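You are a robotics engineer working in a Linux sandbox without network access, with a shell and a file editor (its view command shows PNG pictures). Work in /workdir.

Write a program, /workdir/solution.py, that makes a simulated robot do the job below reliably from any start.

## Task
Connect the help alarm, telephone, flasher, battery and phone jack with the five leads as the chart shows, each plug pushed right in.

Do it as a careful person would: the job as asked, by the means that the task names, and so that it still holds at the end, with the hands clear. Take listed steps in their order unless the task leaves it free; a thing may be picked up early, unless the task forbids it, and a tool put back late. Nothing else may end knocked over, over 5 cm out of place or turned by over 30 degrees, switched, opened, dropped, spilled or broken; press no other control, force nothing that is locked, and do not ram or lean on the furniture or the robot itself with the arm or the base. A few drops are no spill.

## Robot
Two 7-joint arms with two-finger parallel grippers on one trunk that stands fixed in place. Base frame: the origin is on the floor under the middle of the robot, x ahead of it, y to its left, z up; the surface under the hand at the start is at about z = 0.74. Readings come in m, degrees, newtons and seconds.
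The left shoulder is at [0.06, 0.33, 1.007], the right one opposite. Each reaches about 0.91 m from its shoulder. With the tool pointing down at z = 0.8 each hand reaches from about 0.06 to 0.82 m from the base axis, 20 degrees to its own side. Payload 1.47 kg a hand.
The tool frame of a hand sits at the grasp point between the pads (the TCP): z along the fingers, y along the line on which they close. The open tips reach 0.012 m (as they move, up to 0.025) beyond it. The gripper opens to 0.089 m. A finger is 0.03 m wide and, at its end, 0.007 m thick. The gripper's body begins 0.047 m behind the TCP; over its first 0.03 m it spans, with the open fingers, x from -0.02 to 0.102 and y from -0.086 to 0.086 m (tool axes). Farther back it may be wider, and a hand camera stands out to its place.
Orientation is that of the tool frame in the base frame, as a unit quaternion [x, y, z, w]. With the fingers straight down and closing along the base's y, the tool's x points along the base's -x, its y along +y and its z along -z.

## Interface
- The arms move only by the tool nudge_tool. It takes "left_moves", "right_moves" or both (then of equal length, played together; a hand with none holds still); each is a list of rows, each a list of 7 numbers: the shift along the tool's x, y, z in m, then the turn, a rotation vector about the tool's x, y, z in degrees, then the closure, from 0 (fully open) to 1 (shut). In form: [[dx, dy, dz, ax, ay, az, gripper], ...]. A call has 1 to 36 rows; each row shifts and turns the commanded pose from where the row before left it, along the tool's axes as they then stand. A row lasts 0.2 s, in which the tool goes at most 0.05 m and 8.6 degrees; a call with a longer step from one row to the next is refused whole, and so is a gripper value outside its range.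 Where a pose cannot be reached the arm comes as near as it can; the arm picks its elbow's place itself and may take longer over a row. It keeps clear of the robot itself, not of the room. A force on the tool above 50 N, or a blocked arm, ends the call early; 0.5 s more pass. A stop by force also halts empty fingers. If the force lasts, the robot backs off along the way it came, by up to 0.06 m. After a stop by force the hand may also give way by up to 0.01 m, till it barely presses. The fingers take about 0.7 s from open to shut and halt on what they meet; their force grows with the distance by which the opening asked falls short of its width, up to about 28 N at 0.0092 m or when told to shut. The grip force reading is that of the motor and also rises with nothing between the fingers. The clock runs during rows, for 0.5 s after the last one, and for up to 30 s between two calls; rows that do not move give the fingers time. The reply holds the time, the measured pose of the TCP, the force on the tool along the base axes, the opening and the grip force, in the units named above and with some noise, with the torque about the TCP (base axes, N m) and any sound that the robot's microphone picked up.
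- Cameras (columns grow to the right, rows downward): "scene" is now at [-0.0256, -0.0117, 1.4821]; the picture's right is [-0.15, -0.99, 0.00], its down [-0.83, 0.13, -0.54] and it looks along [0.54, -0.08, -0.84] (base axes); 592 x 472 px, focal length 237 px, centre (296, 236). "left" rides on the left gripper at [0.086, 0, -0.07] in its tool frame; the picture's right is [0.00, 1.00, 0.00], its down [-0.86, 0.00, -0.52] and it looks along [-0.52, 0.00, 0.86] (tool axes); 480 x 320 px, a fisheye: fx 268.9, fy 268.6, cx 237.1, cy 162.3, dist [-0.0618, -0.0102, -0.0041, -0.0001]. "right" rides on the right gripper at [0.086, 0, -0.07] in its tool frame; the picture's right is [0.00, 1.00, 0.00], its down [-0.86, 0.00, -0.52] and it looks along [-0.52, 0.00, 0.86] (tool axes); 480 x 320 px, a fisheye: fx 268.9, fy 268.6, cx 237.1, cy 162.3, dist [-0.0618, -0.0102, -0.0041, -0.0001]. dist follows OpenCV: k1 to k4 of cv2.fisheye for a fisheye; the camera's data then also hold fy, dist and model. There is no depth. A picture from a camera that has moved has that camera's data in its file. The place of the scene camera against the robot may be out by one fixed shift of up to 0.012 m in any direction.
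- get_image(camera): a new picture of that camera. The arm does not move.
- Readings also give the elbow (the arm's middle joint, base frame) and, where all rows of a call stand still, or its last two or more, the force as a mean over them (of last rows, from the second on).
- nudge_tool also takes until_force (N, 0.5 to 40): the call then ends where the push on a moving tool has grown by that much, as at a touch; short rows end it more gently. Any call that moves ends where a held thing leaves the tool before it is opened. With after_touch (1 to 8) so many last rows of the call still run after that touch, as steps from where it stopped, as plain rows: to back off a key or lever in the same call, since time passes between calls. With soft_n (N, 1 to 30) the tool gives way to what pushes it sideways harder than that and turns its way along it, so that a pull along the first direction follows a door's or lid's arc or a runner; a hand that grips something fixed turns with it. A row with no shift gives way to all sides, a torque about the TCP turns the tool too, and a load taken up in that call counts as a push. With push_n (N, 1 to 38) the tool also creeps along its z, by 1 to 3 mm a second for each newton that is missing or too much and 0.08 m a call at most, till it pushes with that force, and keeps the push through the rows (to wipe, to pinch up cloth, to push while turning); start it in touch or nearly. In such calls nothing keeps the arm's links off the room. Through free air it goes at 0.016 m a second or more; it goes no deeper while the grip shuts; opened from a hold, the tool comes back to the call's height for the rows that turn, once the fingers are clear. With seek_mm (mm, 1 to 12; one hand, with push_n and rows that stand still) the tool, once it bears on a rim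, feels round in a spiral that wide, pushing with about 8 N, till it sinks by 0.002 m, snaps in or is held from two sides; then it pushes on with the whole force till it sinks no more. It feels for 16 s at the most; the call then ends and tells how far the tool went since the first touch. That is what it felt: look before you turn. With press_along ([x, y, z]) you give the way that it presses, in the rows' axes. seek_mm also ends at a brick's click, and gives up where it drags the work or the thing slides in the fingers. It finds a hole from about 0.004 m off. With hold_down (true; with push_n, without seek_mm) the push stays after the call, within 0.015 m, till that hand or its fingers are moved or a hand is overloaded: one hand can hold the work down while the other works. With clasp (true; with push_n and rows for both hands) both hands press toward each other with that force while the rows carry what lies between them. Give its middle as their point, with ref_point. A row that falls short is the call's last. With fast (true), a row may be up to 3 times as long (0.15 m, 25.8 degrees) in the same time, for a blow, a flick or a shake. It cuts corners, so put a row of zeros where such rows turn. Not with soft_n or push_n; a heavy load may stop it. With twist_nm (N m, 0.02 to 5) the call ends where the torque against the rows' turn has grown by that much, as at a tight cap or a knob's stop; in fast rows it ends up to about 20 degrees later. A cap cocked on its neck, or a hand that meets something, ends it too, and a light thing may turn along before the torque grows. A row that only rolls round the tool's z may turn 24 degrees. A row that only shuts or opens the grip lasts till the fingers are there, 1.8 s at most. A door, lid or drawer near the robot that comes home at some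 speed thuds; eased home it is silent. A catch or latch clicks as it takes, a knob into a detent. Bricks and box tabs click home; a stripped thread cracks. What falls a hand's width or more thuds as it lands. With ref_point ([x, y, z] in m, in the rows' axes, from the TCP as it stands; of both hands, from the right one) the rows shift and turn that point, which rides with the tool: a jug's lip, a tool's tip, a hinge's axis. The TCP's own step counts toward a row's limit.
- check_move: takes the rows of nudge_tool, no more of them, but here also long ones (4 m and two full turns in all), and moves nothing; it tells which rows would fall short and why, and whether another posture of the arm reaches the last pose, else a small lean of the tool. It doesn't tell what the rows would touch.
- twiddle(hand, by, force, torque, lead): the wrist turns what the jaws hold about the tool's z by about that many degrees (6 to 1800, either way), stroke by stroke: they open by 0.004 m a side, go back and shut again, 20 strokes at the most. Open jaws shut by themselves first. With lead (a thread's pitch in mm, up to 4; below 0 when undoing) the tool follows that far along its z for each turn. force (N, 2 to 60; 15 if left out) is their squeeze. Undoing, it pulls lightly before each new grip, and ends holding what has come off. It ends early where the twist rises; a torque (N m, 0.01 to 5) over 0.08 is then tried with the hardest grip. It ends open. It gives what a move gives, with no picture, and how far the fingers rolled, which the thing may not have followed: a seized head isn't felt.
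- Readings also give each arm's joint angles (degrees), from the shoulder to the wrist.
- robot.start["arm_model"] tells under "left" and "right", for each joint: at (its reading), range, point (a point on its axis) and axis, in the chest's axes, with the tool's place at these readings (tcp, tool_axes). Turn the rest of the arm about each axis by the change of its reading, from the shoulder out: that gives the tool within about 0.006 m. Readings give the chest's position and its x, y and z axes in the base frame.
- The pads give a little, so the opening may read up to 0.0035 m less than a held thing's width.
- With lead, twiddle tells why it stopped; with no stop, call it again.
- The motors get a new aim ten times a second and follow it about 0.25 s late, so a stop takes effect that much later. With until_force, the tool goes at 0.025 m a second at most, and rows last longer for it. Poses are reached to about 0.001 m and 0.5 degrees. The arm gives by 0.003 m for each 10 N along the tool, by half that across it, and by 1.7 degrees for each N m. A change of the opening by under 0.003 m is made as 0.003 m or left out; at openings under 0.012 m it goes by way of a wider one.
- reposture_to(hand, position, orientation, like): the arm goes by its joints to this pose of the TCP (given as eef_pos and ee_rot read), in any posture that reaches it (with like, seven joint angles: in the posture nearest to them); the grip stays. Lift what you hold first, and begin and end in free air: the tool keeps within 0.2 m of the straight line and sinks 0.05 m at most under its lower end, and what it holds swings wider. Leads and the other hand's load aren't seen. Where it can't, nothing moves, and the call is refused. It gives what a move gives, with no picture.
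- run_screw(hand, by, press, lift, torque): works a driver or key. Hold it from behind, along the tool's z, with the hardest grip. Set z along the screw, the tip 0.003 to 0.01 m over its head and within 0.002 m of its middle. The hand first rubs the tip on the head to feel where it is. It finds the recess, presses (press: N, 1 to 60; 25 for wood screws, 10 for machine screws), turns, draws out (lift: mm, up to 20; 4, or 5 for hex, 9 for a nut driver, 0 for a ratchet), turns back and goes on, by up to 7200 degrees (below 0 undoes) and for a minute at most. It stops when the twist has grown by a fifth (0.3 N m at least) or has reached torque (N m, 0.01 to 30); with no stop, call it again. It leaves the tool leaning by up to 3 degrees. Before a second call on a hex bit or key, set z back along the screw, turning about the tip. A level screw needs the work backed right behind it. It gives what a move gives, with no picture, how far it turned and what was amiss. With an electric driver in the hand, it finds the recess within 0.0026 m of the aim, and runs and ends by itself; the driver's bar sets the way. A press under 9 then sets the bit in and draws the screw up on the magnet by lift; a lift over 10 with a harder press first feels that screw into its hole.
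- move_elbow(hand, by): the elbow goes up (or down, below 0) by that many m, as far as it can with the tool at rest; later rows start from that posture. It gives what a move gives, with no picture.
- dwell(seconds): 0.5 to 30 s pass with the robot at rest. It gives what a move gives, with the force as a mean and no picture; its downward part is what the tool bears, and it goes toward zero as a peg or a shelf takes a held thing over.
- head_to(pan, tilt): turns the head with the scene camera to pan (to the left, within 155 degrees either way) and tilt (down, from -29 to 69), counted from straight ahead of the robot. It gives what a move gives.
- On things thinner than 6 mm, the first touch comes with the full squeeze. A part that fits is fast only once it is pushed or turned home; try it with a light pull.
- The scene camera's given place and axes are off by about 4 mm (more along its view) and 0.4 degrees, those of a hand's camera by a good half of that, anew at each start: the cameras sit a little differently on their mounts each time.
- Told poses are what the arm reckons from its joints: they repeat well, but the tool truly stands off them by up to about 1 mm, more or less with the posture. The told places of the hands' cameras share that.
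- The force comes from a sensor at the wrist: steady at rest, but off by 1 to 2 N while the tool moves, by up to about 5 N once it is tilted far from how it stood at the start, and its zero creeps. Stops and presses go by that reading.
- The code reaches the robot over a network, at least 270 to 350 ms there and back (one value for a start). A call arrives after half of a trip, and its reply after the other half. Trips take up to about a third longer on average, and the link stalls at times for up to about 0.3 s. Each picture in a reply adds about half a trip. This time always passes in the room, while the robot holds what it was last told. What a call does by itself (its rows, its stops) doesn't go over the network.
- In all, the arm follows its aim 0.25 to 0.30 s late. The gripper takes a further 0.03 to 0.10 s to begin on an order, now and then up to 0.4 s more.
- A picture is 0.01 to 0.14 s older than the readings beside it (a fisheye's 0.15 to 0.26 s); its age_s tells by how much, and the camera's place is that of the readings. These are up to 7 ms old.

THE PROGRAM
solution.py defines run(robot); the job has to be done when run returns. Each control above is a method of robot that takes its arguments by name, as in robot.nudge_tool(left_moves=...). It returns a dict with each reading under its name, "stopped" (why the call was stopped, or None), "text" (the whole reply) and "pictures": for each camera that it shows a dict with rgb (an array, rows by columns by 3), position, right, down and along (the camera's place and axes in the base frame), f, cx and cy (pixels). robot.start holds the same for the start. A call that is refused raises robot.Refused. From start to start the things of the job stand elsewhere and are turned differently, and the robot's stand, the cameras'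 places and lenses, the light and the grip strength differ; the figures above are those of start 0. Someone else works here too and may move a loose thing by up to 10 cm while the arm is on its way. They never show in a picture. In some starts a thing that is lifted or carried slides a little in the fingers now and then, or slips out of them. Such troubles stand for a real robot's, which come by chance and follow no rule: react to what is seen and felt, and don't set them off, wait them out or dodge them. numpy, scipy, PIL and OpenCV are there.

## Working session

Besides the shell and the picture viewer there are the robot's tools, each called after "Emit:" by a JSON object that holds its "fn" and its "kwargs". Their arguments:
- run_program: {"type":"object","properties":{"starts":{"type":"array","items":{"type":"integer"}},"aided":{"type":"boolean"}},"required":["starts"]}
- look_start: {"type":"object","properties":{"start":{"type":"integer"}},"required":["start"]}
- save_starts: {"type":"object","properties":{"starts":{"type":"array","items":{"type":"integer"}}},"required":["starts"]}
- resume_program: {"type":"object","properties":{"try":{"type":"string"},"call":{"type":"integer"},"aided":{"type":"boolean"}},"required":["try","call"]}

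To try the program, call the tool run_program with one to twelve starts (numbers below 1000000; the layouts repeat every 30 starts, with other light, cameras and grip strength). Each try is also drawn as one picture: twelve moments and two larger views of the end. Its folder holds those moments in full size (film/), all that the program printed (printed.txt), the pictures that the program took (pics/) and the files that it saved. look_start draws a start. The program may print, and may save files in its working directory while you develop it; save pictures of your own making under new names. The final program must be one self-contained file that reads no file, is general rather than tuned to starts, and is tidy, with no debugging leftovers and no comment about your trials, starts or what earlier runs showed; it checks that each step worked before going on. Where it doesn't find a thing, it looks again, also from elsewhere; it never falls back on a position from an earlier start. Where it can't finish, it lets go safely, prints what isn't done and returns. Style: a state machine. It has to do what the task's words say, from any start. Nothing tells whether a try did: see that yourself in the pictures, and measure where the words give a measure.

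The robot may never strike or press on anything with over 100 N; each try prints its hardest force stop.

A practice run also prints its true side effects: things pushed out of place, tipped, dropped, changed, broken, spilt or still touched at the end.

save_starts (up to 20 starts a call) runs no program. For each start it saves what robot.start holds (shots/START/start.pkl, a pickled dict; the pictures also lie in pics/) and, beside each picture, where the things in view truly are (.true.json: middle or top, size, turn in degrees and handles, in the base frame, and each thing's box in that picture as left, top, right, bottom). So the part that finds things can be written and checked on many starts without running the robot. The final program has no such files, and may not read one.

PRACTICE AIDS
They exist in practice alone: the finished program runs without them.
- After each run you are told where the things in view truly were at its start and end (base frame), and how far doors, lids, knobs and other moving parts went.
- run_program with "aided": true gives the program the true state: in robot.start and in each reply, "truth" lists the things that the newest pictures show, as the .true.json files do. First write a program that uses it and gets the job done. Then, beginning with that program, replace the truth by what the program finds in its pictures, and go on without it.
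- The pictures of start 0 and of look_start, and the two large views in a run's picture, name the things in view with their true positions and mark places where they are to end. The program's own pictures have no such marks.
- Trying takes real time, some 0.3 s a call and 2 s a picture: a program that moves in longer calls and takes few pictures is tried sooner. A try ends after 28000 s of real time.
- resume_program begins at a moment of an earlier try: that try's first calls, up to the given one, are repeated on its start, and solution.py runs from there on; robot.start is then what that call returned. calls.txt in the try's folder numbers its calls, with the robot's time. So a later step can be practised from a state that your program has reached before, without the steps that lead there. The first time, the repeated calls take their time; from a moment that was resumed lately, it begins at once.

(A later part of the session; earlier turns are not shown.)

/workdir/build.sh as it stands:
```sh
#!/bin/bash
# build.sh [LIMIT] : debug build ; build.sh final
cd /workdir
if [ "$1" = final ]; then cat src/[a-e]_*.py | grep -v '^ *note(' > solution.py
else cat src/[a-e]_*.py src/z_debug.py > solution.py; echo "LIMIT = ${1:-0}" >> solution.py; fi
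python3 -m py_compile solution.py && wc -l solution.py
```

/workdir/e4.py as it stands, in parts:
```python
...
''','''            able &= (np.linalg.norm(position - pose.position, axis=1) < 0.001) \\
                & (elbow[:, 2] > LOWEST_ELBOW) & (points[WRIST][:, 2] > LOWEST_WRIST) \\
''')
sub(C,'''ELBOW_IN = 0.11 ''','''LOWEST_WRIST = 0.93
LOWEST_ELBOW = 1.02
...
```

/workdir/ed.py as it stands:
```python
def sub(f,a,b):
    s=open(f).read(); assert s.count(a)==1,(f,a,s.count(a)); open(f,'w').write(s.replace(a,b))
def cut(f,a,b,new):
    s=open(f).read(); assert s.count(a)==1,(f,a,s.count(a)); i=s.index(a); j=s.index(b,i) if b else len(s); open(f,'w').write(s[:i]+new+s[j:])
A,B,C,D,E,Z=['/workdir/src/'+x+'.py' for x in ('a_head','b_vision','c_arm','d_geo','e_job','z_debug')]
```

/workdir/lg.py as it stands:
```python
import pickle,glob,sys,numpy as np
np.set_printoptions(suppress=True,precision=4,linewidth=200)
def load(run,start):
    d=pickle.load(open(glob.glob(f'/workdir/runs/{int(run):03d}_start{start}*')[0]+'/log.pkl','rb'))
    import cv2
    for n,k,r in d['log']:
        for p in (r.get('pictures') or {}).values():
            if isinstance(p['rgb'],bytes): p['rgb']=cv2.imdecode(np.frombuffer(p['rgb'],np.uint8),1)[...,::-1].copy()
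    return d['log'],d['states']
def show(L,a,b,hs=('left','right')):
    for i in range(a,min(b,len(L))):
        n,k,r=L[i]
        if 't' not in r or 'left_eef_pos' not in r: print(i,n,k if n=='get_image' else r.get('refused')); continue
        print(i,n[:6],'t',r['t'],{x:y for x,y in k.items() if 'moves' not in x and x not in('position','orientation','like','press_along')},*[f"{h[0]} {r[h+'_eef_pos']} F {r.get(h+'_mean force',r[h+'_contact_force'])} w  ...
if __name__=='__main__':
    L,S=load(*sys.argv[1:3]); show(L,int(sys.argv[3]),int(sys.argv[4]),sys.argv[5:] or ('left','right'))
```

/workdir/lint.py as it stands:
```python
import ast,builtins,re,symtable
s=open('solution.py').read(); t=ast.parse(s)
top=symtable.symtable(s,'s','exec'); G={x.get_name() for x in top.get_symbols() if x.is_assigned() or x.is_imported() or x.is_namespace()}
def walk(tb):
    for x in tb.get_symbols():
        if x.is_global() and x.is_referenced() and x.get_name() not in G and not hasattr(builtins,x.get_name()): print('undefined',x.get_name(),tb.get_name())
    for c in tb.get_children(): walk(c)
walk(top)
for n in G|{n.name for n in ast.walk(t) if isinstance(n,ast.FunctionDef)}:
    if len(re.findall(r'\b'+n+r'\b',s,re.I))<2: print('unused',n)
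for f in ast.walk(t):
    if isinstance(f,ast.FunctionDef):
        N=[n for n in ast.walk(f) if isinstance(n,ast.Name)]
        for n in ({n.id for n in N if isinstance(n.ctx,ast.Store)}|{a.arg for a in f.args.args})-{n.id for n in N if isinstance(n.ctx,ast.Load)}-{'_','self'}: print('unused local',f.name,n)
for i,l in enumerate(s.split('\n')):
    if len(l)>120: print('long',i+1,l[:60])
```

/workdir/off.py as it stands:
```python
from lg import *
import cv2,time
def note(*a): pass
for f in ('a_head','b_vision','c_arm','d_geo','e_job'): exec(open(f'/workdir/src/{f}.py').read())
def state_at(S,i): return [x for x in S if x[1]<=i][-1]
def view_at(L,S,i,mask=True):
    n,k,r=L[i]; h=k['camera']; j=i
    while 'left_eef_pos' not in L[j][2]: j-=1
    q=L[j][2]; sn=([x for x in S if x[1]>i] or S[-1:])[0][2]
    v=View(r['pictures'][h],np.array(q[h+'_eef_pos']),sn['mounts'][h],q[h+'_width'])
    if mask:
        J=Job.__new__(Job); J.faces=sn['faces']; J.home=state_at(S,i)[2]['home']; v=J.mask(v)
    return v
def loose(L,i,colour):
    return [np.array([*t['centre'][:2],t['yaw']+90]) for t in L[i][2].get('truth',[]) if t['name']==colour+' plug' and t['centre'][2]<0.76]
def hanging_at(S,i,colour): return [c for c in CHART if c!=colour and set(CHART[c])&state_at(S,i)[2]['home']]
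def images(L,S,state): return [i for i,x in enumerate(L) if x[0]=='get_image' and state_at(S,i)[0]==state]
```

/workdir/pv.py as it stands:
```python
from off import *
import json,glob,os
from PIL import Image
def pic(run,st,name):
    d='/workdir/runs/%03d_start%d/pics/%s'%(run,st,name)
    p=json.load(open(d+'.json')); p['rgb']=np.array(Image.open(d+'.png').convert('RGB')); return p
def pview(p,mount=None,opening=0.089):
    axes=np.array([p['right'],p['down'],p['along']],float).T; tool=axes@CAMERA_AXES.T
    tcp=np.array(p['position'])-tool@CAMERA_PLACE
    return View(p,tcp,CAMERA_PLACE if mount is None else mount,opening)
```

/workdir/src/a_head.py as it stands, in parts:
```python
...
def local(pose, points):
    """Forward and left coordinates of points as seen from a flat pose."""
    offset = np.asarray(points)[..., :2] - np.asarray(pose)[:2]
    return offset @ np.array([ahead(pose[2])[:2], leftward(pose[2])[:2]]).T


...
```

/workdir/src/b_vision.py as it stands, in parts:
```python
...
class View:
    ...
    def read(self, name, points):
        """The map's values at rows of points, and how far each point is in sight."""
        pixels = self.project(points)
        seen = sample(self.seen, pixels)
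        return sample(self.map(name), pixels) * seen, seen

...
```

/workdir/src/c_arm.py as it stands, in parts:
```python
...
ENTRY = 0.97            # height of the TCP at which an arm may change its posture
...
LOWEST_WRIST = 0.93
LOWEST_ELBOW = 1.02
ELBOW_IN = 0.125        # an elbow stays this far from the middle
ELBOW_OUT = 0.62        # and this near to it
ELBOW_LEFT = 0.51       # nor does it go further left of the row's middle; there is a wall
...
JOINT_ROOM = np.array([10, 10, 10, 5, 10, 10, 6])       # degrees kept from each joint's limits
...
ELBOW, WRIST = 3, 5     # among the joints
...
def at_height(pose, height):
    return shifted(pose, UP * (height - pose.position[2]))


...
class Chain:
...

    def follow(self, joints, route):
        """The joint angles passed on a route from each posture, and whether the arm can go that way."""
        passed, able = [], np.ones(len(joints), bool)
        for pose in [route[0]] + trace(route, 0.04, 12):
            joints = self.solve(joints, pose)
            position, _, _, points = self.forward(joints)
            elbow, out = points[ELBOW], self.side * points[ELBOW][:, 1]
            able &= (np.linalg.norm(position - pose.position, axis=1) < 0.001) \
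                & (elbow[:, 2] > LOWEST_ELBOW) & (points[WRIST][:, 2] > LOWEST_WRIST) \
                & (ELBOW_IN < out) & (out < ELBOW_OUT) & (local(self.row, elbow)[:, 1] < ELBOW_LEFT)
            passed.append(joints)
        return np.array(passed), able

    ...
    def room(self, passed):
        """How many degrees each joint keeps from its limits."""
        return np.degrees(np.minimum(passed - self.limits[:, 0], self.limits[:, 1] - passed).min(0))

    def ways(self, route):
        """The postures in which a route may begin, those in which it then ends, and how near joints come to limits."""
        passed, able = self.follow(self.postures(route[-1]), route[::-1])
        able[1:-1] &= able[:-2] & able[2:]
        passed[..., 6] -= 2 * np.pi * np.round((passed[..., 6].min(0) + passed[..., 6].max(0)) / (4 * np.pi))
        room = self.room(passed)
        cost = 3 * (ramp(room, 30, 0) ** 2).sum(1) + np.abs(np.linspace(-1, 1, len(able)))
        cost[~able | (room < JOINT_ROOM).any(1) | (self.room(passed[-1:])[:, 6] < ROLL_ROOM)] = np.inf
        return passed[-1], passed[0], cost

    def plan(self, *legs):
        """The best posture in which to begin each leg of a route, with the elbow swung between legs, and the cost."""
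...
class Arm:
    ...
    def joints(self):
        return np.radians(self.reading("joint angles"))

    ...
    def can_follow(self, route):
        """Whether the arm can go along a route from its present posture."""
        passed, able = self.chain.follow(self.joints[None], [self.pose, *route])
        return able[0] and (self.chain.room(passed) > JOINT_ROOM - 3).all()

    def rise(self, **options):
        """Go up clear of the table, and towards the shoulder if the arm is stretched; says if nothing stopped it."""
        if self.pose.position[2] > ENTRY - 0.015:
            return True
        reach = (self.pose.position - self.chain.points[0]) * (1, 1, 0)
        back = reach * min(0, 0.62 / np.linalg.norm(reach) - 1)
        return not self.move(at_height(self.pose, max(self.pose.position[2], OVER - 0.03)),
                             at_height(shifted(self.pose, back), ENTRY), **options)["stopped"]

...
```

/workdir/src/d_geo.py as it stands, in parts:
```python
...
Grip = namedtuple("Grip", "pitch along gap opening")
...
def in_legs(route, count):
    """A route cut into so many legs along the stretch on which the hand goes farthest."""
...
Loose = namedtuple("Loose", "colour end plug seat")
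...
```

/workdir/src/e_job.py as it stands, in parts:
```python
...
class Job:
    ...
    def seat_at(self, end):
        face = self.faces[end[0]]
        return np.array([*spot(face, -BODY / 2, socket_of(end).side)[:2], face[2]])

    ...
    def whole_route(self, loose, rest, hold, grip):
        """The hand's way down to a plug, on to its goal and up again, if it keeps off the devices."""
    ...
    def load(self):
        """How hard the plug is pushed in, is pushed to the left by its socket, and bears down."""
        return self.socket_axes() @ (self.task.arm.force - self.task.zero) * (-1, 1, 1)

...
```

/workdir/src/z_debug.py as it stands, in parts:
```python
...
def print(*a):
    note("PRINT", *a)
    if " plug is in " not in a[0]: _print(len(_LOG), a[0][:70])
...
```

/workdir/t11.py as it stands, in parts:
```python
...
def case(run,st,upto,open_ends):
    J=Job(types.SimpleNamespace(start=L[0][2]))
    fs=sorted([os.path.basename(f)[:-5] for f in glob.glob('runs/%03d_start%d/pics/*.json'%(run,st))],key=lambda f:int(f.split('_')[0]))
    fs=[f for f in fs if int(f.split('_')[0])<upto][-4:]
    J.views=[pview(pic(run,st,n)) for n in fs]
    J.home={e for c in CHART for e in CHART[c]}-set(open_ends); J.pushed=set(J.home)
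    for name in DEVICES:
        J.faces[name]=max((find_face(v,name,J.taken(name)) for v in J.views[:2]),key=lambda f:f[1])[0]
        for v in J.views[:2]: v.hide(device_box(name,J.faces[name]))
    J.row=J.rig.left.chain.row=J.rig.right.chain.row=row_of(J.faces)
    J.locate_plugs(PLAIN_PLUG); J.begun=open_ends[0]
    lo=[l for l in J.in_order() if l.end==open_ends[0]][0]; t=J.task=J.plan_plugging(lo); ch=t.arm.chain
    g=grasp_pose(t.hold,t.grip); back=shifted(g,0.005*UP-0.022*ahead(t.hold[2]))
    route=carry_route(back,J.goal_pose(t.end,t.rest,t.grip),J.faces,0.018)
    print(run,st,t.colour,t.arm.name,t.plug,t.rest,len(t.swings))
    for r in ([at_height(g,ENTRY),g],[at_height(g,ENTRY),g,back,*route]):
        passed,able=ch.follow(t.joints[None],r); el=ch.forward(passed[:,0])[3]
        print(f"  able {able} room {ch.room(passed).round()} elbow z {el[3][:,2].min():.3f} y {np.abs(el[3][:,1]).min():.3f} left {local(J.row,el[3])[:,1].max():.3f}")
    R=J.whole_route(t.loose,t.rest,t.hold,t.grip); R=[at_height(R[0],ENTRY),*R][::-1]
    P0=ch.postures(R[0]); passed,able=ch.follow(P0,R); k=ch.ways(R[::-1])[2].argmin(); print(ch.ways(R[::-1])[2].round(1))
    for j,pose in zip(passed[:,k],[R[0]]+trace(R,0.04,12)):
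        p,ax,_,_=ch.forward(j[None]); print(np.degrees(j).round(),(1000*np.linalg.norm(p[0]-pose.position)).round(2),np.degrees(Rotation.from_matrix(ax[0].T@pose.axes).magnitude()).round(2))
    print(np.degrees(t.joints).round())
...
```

```bash
cd /workdir; python3 - <<'EOF'
from ed import *
sub(C,'''    def follow(self, joints, route):''','''    def follow(self, joints, route, slack=0.0):''')
sub(C,'''                & (elbow[:, 2] > LOWEST_ELBOW) & (points[WRIST][:, 2] > LOWEST_WRIST) \\
                & (ELBOW_IN < out) & (out < ELBOW_OUT) & (local(self.row, elbow)[:, 1] < ELBOW_LEFT)
''','''                & (elbow[:, 2] > LOWEST_ELBOW - slack) & (points[WRIST][:, 2] > LOWEST_WRIST) \\
                & (ELBOW_IN - slack < out) & (out < ELBOW_OUT + slack) & (local(self.row, elbow)[:, 1] < ELBOW_LEFT)
''')
sub(C,'''        able[1:-1] &= able[:-2] & able[2:]
        passed[..., 6] -=''','''        able[1:-1] &= able[:-2] & able[2:]
        if able.any():      # with the upper arm near upright, the way there may differ from the way back
            able &= np.abs(self.follow(passed[-1], route)[0][-1] - passed[0]).max(1) < 0.1
        passed[..., 6] -=''')
sub(C,'''self.chain.follow(self.joints[None], [self.pose, *route])
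''','''self.chain.follow(self.joints[None], [self.pose, *route], slack=0.03)
''')
EOF
sed -e 's/passed,able=ch.follow(t.joints\[None\],r)/passed,able=ch.follow(t.joints[None],r,0.03)/' t10.py > t11.py; echo "case(41,341,297,[(A,'BELL'),(A,'POWER'),(A,'LINE'),(A,'PHONE'),T,PJ])" >> t11.py; OMP_NUM_THREADS=1 python3 t11.py
cat > t13.py <<'EOF'
from off import *
import types,sys,glob,re
from multiprocessing import Pool
np.set_printoptions(suppress=True,precision=3,linewidth=200)
OLD={'note':note}
for f in ('a_head','b_vision','c_arm','d_geo','e_job'): exec(open(f'/workdir/bak/src_040/{f}.py').read(),OLD)
def one(f):
    run,st=int(f[5:8]),int(re.search(r'start(\d+)',f)[1]); out=[]; N=0
    L,S=load(run,st)
    if S[0][0]=='resume': return out,0
    J=Job(types.SimpleNamespace(start=L[0][2])); O=OLD['Job'](types.SimpleNamespace(start=L[0][2]))
    for k,x in enumerate(S[:-1]):
        if x[0]!='hover': continue
        sn=x[2]; t=sn['task']; J.faces=sn['faces']; J.row=J.rig.left.chain.row=J.rig.right.chain.row=O.rig.left.chain.row=O.rig.right.chain.row=sn['row']; J.home=sn['home']
        lo=Loose(t['colour'],t['end'],t['plug'],J.seat_at(t['end'])); route=J.whole_route(lo,t['rest'],t['hold'],Grip(*t['grip']))
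        if not route: continue
        N+=1; res=[]
        for K in (O,J):
            ch=getattr(K.rig,t['arm']).chain
            for count in (1,3):
                j,*later,cost=ch.plan(*in_legs([at_height(route[0],ENTRY),*route],count))
                if np.isfinite(cost): break
            res.append((count,round(float(cost),2),np.degrees(j).round()))
        if res[0][:2]!=res[1][:2]: out.append(f"{run} {st} {x[1]} {t['arm']} {t['end']} {res[0]} -> {res[1][:2]}")
    return out,N
with Pool(2) as P:
    T=0
    for o,n in P.imap(one,sorted(glob.glob('runs/03[17]_start*/notes.txt'))):
        T+=n
        for l in o: print(l)
print(T)
EOF
time OMP_NUM_THREADS=1 python3 t13.py
```

```text
41 341 yellow left [ 0.346 -0.227 65.   ] None 0
  able [ True] room [[131.  63. 135.  63. 137.  88. 138.]] elbow z 1.141 y 0.132 left 0.201
  able [ True] room [[130.  61. 128.  63. 128.  88.  69.]] elbow z 1.129 y 0.119 left 0.314
41 334 yellow left [ 0.478 -0.155 73.3  ] None 0
  able [ True] room [[129.  67. 164.  58. 160.  91. 124.]] elbow z 1.149 y 0.138 left 0.094
  able [ True] room [[128.  64. 151.  58. 149.  91.  37.]] elbow z 1.137 y 0.128 left 0.196
41 346 yellow left [ 0.351 -0.229 73.9  ] None 0
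  able [ True] room [[131.  60. 132.  58. 135.  85. 146.]] elbow z 1.129 y 0.131 left 0.194
  able [ True] room [[131.  57. 123.  58. 123.  85.  66.]] elbow z 1.115 y 0.115 left 0.331
41 346 grey left [ 0.518  0.209 17.3  ] None 0
  able [ True] room [[123.  90. 107.  52. 136. 117.  25.]] elbow z 1.248 y 0.300 left 0.442
  able [ True] room [[121.  90. 107.  48. 136. 117.  18.]] elbow z 1.248 y 0.300 left 0.484
40 302 grey left [ 0.403  0.28  68.   ] None 0
  able [ True] room [[106.  83. 120.  26. 137. 106. 102.]] elbow z 1.276 y 0.305 left 0.347
  able [ True] room [[104.  77.  78.  24. 109. 106.  17.]] elbow z 1.233 y 0.305 left 0.414
41 341 yellow right [ 0.318 -0.301 74.3  ] [ 0.491 -0.171 30.78 ] 0
  able [ True] room [[162.  69. 163.   7. 164. 108.  69.]] elbow z 1.245 y 0.347 left -0.294
  able [ True] room [[162.  69. 161.   7. 164. 108.   6.]] elbow z 1.245 y 0.297 left -0.244
31 152 60 right ('flasher', 'BELL') (1, 0.92, array([-102.,   57.,  130.,  144.,  -44.,   76., -148.])) -> (1, 1.0)
31 152 91 right ('flasher', 'POWER') (1, 0.8, array([ -80.,   29.,  122.,  131.,  -33.,   64., -118.])) -> (1, 1.0)
31 152 336 left ('telephone', 'LINE') (1, 0.85, array([  44.,  -47.,  -48.,  142.,  -41.,   75., -101.])) -> (1, 0.96)
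31 153 54 right ('flasher', 'BELL') (1, 0.84, array([-113.,   50.,  134.,  145.,  -41.,   74., -115.])) -> (1, 0.95)
31 153 85 right ('flasher', 'POWER') (1, 0.7, array([ -72.,   21.,  107.,  122.,  -29.,   64., -106.])) -> (1, 0.85)
31 153 243 right ('help alarm', 'BELL') (1, 0.2, array([ -84.,   29.,  113.,  127.,  -33.,   62., -143.])) -> (1, 0.3)
31 162 9 right ('flasher', 'BELL') (1, 0.65, array([-101.,   37.,  120.,  133.,  -39.,   66., -136.])) -> (1, 0.8)
31 162 42 right ('help alarm', 'BELL') (1, 0.25, array([ -77.,   32.,  109.,  125.,  -37.,   64., -138.])) -> (1, 0.3)
31 164 120 right ('help alarm', 'BELL') (1, 0.38, array([-116.,   50.,  131.,  143.,  -40.,   71., -147.])) -> (1, 0.47)
31 164 163 right ('flasher', 'BELL') (1, 0.9, array([-109.,   42.,  125.,  135.,  -41.,   78.,  -64.])) -> (1, 0.95)
31 164 250 right ('battery', '5 V') (1, 0.5, array([ -84.,   19.,  105.,  122.,  -25.,   59., -142.])) -> (1, 0.6)
31 164 275 right ('battery', '5 V') (1, 0.56, array([ -33.,  -18.,   33.,  133.,    7.,   56., -152.])) -> (1, 0.75)
31 164 474 right ('battery', '5 V') (1, 0.56, array([ -46.,  -27.,   34.,  138.,   15.,   64., -143.])) -> (1, 0.7)
31 164 578 left ('telephone', 'LINE') (3, 3.8, array([-68., -41.,  54., 138.,  37.,  66., 156.])) -> (3, inf)
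31 164 604 left ('phone jack', 'LINE') (3, 2.3, array([ -32.,  -19.,   55.,  128.,   11.,   61., -118.])) -> (3, 2.44)
31 164 877 right ('battery', '5 V') (1, 1.22, array([-100.,  -15.,  116.,  108.,   16.,   65.,  116.])) -> (3, inf)
31 164 905 right ('battery', '5 V') (1, 0.41, array([ -34.,  -29.,   34.,  141.,    4.,   60., -109.])) -> (1, 0.6)
31 164 1009 right ('battery', '5 V') (1, 1.29, array([-92.,  -9., 108., 113.,   9.,  65., 125.])) -> (3, 4.4)
31 164 1031 right ('battery', '5 V') (1, 0.51, array([ -29.,  -30.,   29.,  143.,    2.,   59., -112.])) -> (1, 0.74)
31 164 1134 right ('battery', '5 V') (1, 1.43, array([-101.,  -17.,  116.,  106.,   17.,   67.,  121.])) -> (3, inf)
31 164 1154 right ('battery', '5 V') (1, 0.73, array([-118.,   47.,  131.,  141.,  -41.,   78.,  -80.])) -> (1, 0.8)
31 169 9 right ('flasher', 'BELL') (1, 0.34, array([ -29.,  -25.,   46.,  134.,   14.,   60., -136.])) -> (1, 0.6)
31 173 51 right ('battery', '5 V') (1, 1.0, array([ 103.,  -39.,  -57.,  134.,  -41.,   72., -102.])) -> (3, 2.89)
31 173 93 right ('help alarm', 'BELL') (3, 2.23, array([-41., -34.,  32., 144.,  25.,  63., 121.])) -> (3, inf)
31 173 119 right ('flasher', 'BELL') (1, 0.85, array([-83., -37.,  61., 133.,  38.,  65., 146.])) -> (1, 0.95)
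31 173 150 right ('flasher', 'POWER') (1, 0.99, array([-50., -47.,  49., 142.,  41.,  72., 121.])) -> (1, 1.64)
31 173 363 left ('telephone', 'LINE') (1, 0.52, array([ -38.,  -26.,   40.,  137.,   12.,   61., -126.])) -> (1, 0.67)
31 173 406 left ('phone jack', 'LINE') (3, 2.6, array([-27., -19.,  56., 127.,  10.,  64., -92.])) -> (3, 2.69)
31 176 17 left ('phone jack', 'LINE') (3, 2.66, array([ -15.,  -18.,   57.,  127.,   12.,   58., -142.])) -> (3, 3.03)
31 176 54 left ('telephone', 'LINE') (1, 0.6, array([ -73.,   19.,  103.,  121.,  -25.,   59., -139.])) -> (1, 0.62)
31 176 95 right ('help alarm', 'BELL') (1, 0.8, array([  60.,  -44.,  -53.,  139.,  -41.,   70., -126.])) -> (1, 0.95)
31 176 117 right ('flasher', 'BELL') (1, 0.88, array([  44.,  -51.,  -51.,  142.,  -43.,   73., -135.])) -> (1, 1.0)
31 176 209 right ('battery', '12 V') (1, 1.02, array([ 100.,  -30.,  -63.,  129.,  -33.,   62., -147.])) -> (3, inf)
31 176 251 right ('help alarm', 'BELL') (1, 0.5, array([-108.,   45.,  123.,  137.,  -41.,   69., -149.])) -> (1, 0.6)
31 176 296 right ('battery', '5 V') (1, 1.26, array([ 149.,   48., -133.,  143.,   36.,   76.,  117.])) -> (3, inf)
31 177 471 left ('help alarm', 'PHONE') (1, 1.79, array([-131.,   70.,  132.,  149.,  -47.,   86., -158.])) -> (3, 5.13)
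31 177 517 left ('telephone', 'LINE') (1, 1.0, array([ 41., -41., -53., 137., -40.,  72., -95.])) -> (3, 2.88)
31 178 710 right ('battery', '5 V') (1, 0.93, array([  -3.,   52.,   60.,   58.,  -43.,   89., -143.])) -> (1, 0.95)
31 181 50 right ('flasher', 'BELL') (1, 0.7, array([  94.,   29., -113.,  127.,   35.,   65.,  122.])) -> (3, 2.07)
31 181 81 right ('flasher', 'POWER') (1, 1.0, array([ 108.,   31., -107.,  124.,   34.,   63.,  156.])) -> (1, 1.05)
31 181 474 left ('phone jack', 'LINE') (3, 4.24, array([  58.,  -13.,  -35.,  128.,  -10.,   61., -141.])) -> (3, inf)
31 181 568 left ('phone jack', 'LINE') (3, 3.52, array([  79.,  -19.,  -54.,  127.,  -19.,   64., -117.])) -> (3, inf)
31 218 183 left ('help alarm', 'BELL') (1, 0.1, array([ 46.,  59.,   7.,  27., -13.,  94., -94.])) -> (3, inf)
31 218 377 left ('phone jack', 'LINE') (3, 3.38, array([  62.,  -19.,  -40.,  132.,  -19.,   58., -131.])) -> (3, inf)
31 218 428 left ('telephone', 'LINE') (1, 0.38, array([ -23.,  -14.,   33.,  131.,    4.,   56., -143.])) -> (1, 0.39)
37 240 315 left ('phone jack', 'LINE') (1, 2.2, array([ -41.,  -18.,   59.,  126.,   17.,   63., -157.])) -> (3, 3.12)
37 244 8 right ('flasher', 'BELL') (1, 0.7, array([ -99.,   34.,  121.,  132.,  -38.,   67., -117.])) -> (1, 0.85)
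37 244 229 right ('battery', '5 V') (1, 1.42, array([-98., -19., 121., 102.,  18.,  68., 104.])) -> (3, inf)
37 244 250 right ('battery', '5 V') (3, 3.44, array([ 39., -22., -38., 134.,  -1.,  68.,  74.])) -> (3, 3.46)
37 245 291 left ('help alarm', 'PHONE') (3, 1.75, array([-103.,   33.,  119.,  131.,  -34.,   63., -148.])) -> (3, inf)
37 245 336 left ('telephone', 'LINE') (1, 0.52, array([ -55.,  -13.,   52.,  126.,    4.,   60., -112.])) -> (1, 0.54)
37 245 378 left ('phone jack', 'LINE') (1, 0.99, array([ -77.,   18.,  102.,  120.,  -25.,   60., -132.])) -> (3, 2.46)
37 247 52 right ('flasher', 'BELL') (1, 0.57, array([ -94.,   24.,  114.,  126.,  -29.,   61., -136.])) -> (1, 0.65)
37 250 165 left ('help alarm', 'LINE') (1, 0.55, array([ -74.,   34.,  111.,  126.,  -38.,   65., -146.])) -> (1, 0.65)
37 250 333 left ('phone jack', 'LINE') (1, 0.85, array([  91.,  -21.,  -70.,  124.,  -28.,   61., -124.])) -> (1, 1.87)
37 250 354 left ('telephone', 'LINE') (1, 0.43, array([ -45.,  -17.,   40.,  131.,    5.,   60., -115.])) -> (1, 0.49)
37 254 129 right ('help alarm', 'BELL') (1, 0.37, array([-116.,   50.,  131.,  144.,  -41.,   72., -145.])) -> (1, 0.47)
37 254 174 right ('flasher', 'BELL') (1, 0.9, array([-110.,   41.,  125.,  135.,  -41.,   78.,  -61.])) -> (1, 0.95)
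37 254 236 right ('battery', '5 V') (3, 4.18, array([ 66., -21., -34., 136.,  -9.,  57., 150.])) -> (3, 4.45)
37 254 329 left ('telephone', 'LINE') (3, 3.52, array([-75., -40.,  59., 133.,  36.,  72., 156.])) -> (3, inf)
37 254 354 left ('phone jack', 'LINE') (3, 2.36, array([ -32.,  -20.,   55.,  129.,   11.,   61., -118.])) -> (3, 2.52)
37 254 433 left ('telephone', 'LINE') (1, 0.4, array([ -13.,  -27.,   19.,  142.,    3.,   61., -119.])) -> (1, 0.41)
37 256 9 right ('flasher', 'BELL') (1, 0.95, array([  55.,  -28.,  -64.,  128.,  -32.,   62., -137.])) -> (1, 1.03)
37 256 99 right ('battery', '5 V') (1, 2.12, array([ 74., -19., -54., 129., -12.,  58., 142.])) -> (3, 2.72)
37 256 267 right ('help alarm', 'BELL') (1, 2.09, array([  94.,   18., -103.,  120.,   26.,   62.,  118.])) -> (3, 3.45)
37 256 342 left ('telephone', 'LINE') (3, 4.11, array([-69., -31.,  62., 130.,  33.,  62., 149.])) -> (3, inf)
37 256 367 left ('phone jack', 'LINE') (3, 2.72, array([ -80.,   26.,  116.,  128.,  -31.,   62., -136.])) -> (3, 3.9)
37 260 9 right ('flasher', 'BELL') (1, 0.85, array([-116.,   44.,  124.,  137.,  -42.,   71., -126.])) -> (1, 0.9)
37 260 40 right ('flasher', 'POWER') (1, 0.65, array([ 125.,   36., -119.,  132.,   38.,   66.,  137.])) -> (1, 1.07)
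37 260 72 right ('help alarm', 'BELL') (1, 0.67, array([ -93.,   21.,  111.,  124.,  -26.,   59., -147.])) -> (1, 0.85)
37 260 95 right ('battery', '5 V') (1, 2.36, array([ 76., -27., -44., 135., -19.,  64., 153.])) -> (3, 3.01)
37 260 427 left ('phone jack', 'LINE') (3, 5.41, array([  37.,  -11.,  -14.,  129.,   -7.,   55., -148.])) -> (3, inf)
37 260 491 left ('phone jack', 'LINE') (3, 3.52, array([ -33.,  -23.,   40.,  134.,   15.,   63., -149.])) -> (3, inf)
37 261 271 right ('flasher', 'BELL') (1, 0.42, array([-39., -24.,  45., 133.,  11.,  66., -85.])) -> (1, 0.63)
37 261 344 right ('flasher', 'POWER') (1, 0.65, array([-109.,   26.,  114.,  127.,  -30.,   61., -144.])) -> (1, 0.8)
37 264 9 left ('telephone', 'LINE') (3, 3.87, array([ 124.,   29., -117.,  129.,   32.,   62.,  139.])) -> (3, inf)
37 264 55 right ('flasher', 'BELL') (1, 0.87, array([-124.,   51.,  128.,  142.,  -44.,   75., -125.])) -> (1, 0.95)
37 264 120 right ('battery', '5 V') (3, 3.36, array([ 131.,   23., -116.,  127.,   29.,   61.,  126.])) -> (3, 3.75)
37 264 316 right ('help alarm', 'BELL') (1, 0.3, array([ -99.,   28.,  114.,  127.,  -32.,   62., -143.])) -> (1, 0.35)
37 269 17 right ('flasher', 'BELL') (1, 0.69, array([-105.,   49.,  131.,  143.,  -41.,   73., -126.])) -> (1, 0.81)
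37 269 49 right ('flasher', 'POWER') (1, 0.67, array([ -69.,   34.,  113.,  128.,  -38.,   65., -141.])) -> (1, 0.75)
370
real	0m23.716s
user	0m46.262s
sys	0m0.379s
```

```bash
cd /workdir; python3 - <<'EOF'
from ed import *
sub(C,'''        if able.any():      # with the upper arm near upright, the way there may differ from the way back
            able &= np.abs(self.follow(passed[-1], route)[0][-1] - passed[0]).max(1) < 0.1
''','')
sub(C,'''        return passed[-1], passed[0], cost
''','''        if np.isfinite(cost).any():     # with the upper arm near upright, the way there may differ from the way back
            cost[~self.manages(passed[-1], route)] = np.inf
        return passed[-1], passed[0], cost
''')
sub(C,'''    def ways(self, route):''','''    def manages(self, joints, route):
        """For each posture, whether the arm gets along a route from it, if need be with less room than is planned."""
        passed, able = self.follow(joints, route, slack=0.03)
        return able & (self.room(passed) > JOINT_ROOM - 3).all(1)

    def ways(self, route):''')
cut(C,'        passed, able = self.chain.follow(self.joints[None], [self.pose, *route], slack=0.03)','\n    def rise(','''        return self.chain.manages(self.joints[None], [self.pose, *route])[0]
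''')
EOF
OMP_NUM_THREADS=1 python3 t11.py; OMP_NUM_THREADS=1 python3 t13.py; OMP_NUM_THREADS=1 python3 t8.py
```

```text
41 341 yellow left [ 0.346 -0.227 65.   ] None 0
  able [ True] room [[131.  63. 135.  63. 137.  88. 138.]] elbow z 1.141 y 0.132 left 0.201
  able [ True] room [[130.  61. 128.  63. 128.  88.  69.]] elbow z 1.129 y 0.119 left 0.314
41 334 yellow left [ 0.478 -0.155 73.3  ] None 0
  able [ True] room [[129.  67. 164.  58. 160.  91. 124.]] elbow z 1.149 y 0.138 left 0.094
  able [ True] room [[128.  64. 151.  58. 149.  91.  37.]] elbow z 1.137 y 0.128 left 0.196
41 346 yellow left [ 0.351 -0.229 73.9  ] None 0
  able [ True] room [[131.  60. 132.  58. 135.  85. 146.]] elbow z 1.129 y 0.131 left 0.194
  able [ True] room [[131.  57. 123.  58. 123.  85.  66.]] elbow z 1.115 y 0.115 left 0.331
41 346 grey left [ 0.518  0.209 17.3  ] None 0
  able [ True] room [[114.  90.  97.  49. 126. 122.  21.]] elbow z 1.250 y 0.265 left 0.447
  able [ True] room [[113.  89.  97.  45. 126. 122.  21.]] elbow z 1.250 y 0.265 left 0.496
40 302 grey left [ 0.403  0.28  68.   ] None 0
  able [ True] room [[106.  83. 120.  26. 137. 106. 102.]] elbow z 1.276 y 0.305 left 0.347
  able [ True] room [[104.  77.  78.  24. 109. 106.  17.]] elbow z 1.233 y 0.305 left 0.414
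41 341 yellow right [ 0.318 -0.301 74.3  ] [ 0.447 -0.193  2.78 ] 0
  able [ True] room [[136.  63. 125.  10. 138. 100.  93.]] elbow z 1.219 y 0.187 left -0.134
  able [ True] room [[ 93.  63.  67.   9. 127. 100.   8.]] elbow z 1.219 y 0.175 left -0.122
31 152 91 right ('flasher', 'POWER') (1, 0.8, array([ -80.,   29.,  122.,  131.,  -33.,   64., -118.])) -> (1, 0.85)
31 152 379 left ('phone jack', 'LINE') (1, 1.42, array([ 76., -41., -47., 139., -42.,  79., -63.])) -> (1, 2.18)
31 164 604 left ('phone jack', 'LINE') (3, 2.3, array([ -32.,  -19.,   55.,  128.,   11.,   61., -118.])) -> (3, 2.33)
31 164 905 right ('battery', '5 V') (1, 0.41, array([ -34.,  -29.,   34.,  141.,    4.,   60., -109.])) -> (1, 0.44)
31 169 9 right ('flasher', 'BELL') (1, 0.34, array([ -29.,  -25.,   46.,  134.,   14.,   60., -136.])) -> (1, 0.35)
31 173 406 left ('phone jack', 'LINE') (3, 2.6, array([-27., -19.,  56., 127.,  10.,  64., -92.])) -> (3, 2.62)
31 176 209 right ('battery', '12 V') (1, 1.02, array([ 100.,  -30.,  -63.,  129.,  -33.,   62., -147.])) -> (1, 1.13)
31 177 450 left ('help alarm', 'PHONE') (1, 1.23, array([-64., -48.,  35., 150.,  33.,  73., 109.])) -> (1, 1.27)
31 218 141 right ('battery', '5 V') (1, 1.36, array([108.,  -4., -80., 117.,  -3.,  62., 140.])) -> (1, 1.6)
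31 218 183 left ('help alarm', 'BELL') (1, 0.1, array([ 46.,  59.,   7.,  27., -13.,  94., -94.])) -> (3, inf)
37 240 43 right ('flasher', 'POWER') (1, 0.64, array([ 124.,   13., -105.,  121.,   18.,   57.,  151.])) -> (1, 1.23)
37 240 315 left ('phone jack', 'LINE') (1, 2.2, array([ -41.,  -18.,   59.,  126.,   17.,   63., -157.])) -> (3, 3.03)
37 250 396 left ('phone jack', 'LINE') (1, 1.88, array([ -62.,  -18.,   64.,  126.,   14.,   57., -155.])) -> (1, 2.28)
37 254 354 left ('phone jack', 'LINE') (3, 2.36, array([ -32.,  -20.,   55.,  129.,   11.,   61., -118.])) -> (3, 2.39)
37 260 95 right ('battery', '5 V') (1, 2.36, array([ 76., -27., -44., 135., -19.,  64., 153.])) -> (3, 2.87)
37 260 427 left ('phone jack', 'LINE') (3, 5.41, array([  37.,  -11.,  -14.,  129.,   -7.,   55., -148.])) -> (3, inf)
37 264 120 right ('battery', '5 V') (3, 3.36, array([ 131.,   23., -116.,  127.,   29.,   61.,  126.])) -> (3, 3.5)
370
29 170 479 left next align able [ True] room [[127. 113. 127.  33. 166. 117. -11.]] elbow z 1.295 y 0.315 0.335 left 0.372 wrist 1.033
29 188 381 left next align able [ True] room [[133. 112. 130.  33. 165. 117. -10.]] elbow z 1.294 y 0.317 0.334 left 0.374 wrist 1.033
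31 181 500 left next recover able [ True] room [[130. 112. 127.  35. 167. 124. -10.]] elbow z 1.295 y 0.317 0.335 left 0.366 wrist 1.040
31 218 404 left next align able [ True] room [[122. 110. 119.  33. 161. 118. -13.]] elbow z 1.293 y 0.307 0.334 left 0.372 wrist 1.033
37 260 453 left next recover able [ True] room [[150. 114. 150.  33. 171. 117.  -7.]] elbow z 1.296 y 0.326 0.334 left 0.371 wrist 1.033
37 260 517 left next align able [ True] room [[135. 111. 137.  37. 167. 124.  -1.]] elbow z 1.292 y 0.332 0.359 left 0.391 wrist 1.040
461
```

```bash
cd /workdir && ./build.sh final; python3 lint.py; cp solution.py bak/final_042.py; rm -rf bak/src_042; cp -r src bak/src_042; wc -l solution.py; diff bak/final_040.py solution.py
```

```text
1989 solution.py
1989 solution.py
775c775
<     def follow(self, joints, route):
---
>     def follow(self, joints, route, slack=0.0):
783,784c783,784
<                 & (elbow[:, 2] > LOWEST_ELBOW) & (points[WRIST][:, 2] > LOWEST_WRIST) \
<                 & (ELBOW_IN < out) & (out < ELBOW_OUT) & (local(self.row, elbow)[:, 1] < ELBOW_LEFT)
---
>                 & (elbow[:, 2] > LOWEST_ELBOW - slack) & (points[WRIST][:, 2] > LOWEST_WRIST) \
>                 & (ELBOW_IN - slack < out) & (out < ELBOW_OUT + slack) & (local(self.row, elbow)[:, 1] < ELBOW_LEFT)
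797a798,802
>     def manages(self, joints, route):
>         """For each posture, whether the arm gets along a route from it, if need be with less room than is planned."""
>         passed, able = self.follow(joints, route, slack=0.03)
>         return able & (self.room(passed) > JOINT_ROOM - 3).all(1)
> 
805a811,812
>         if np.isfinite(cost).any():     # with the upper arm near upright, the way there may differ from the way back
>             cost[~self.manages(passed[-1], route)] = np.inf
942,943c949
<         passed, able = self.chain.follow(self.joints[None], [self.pose, *route])
<         return able[0] and (self.chain.room(passed) > JOINT_ROOM - 3).all()
---
>         return self.chain.manages(self.joints[None], [self.pose, *route])[0]
```

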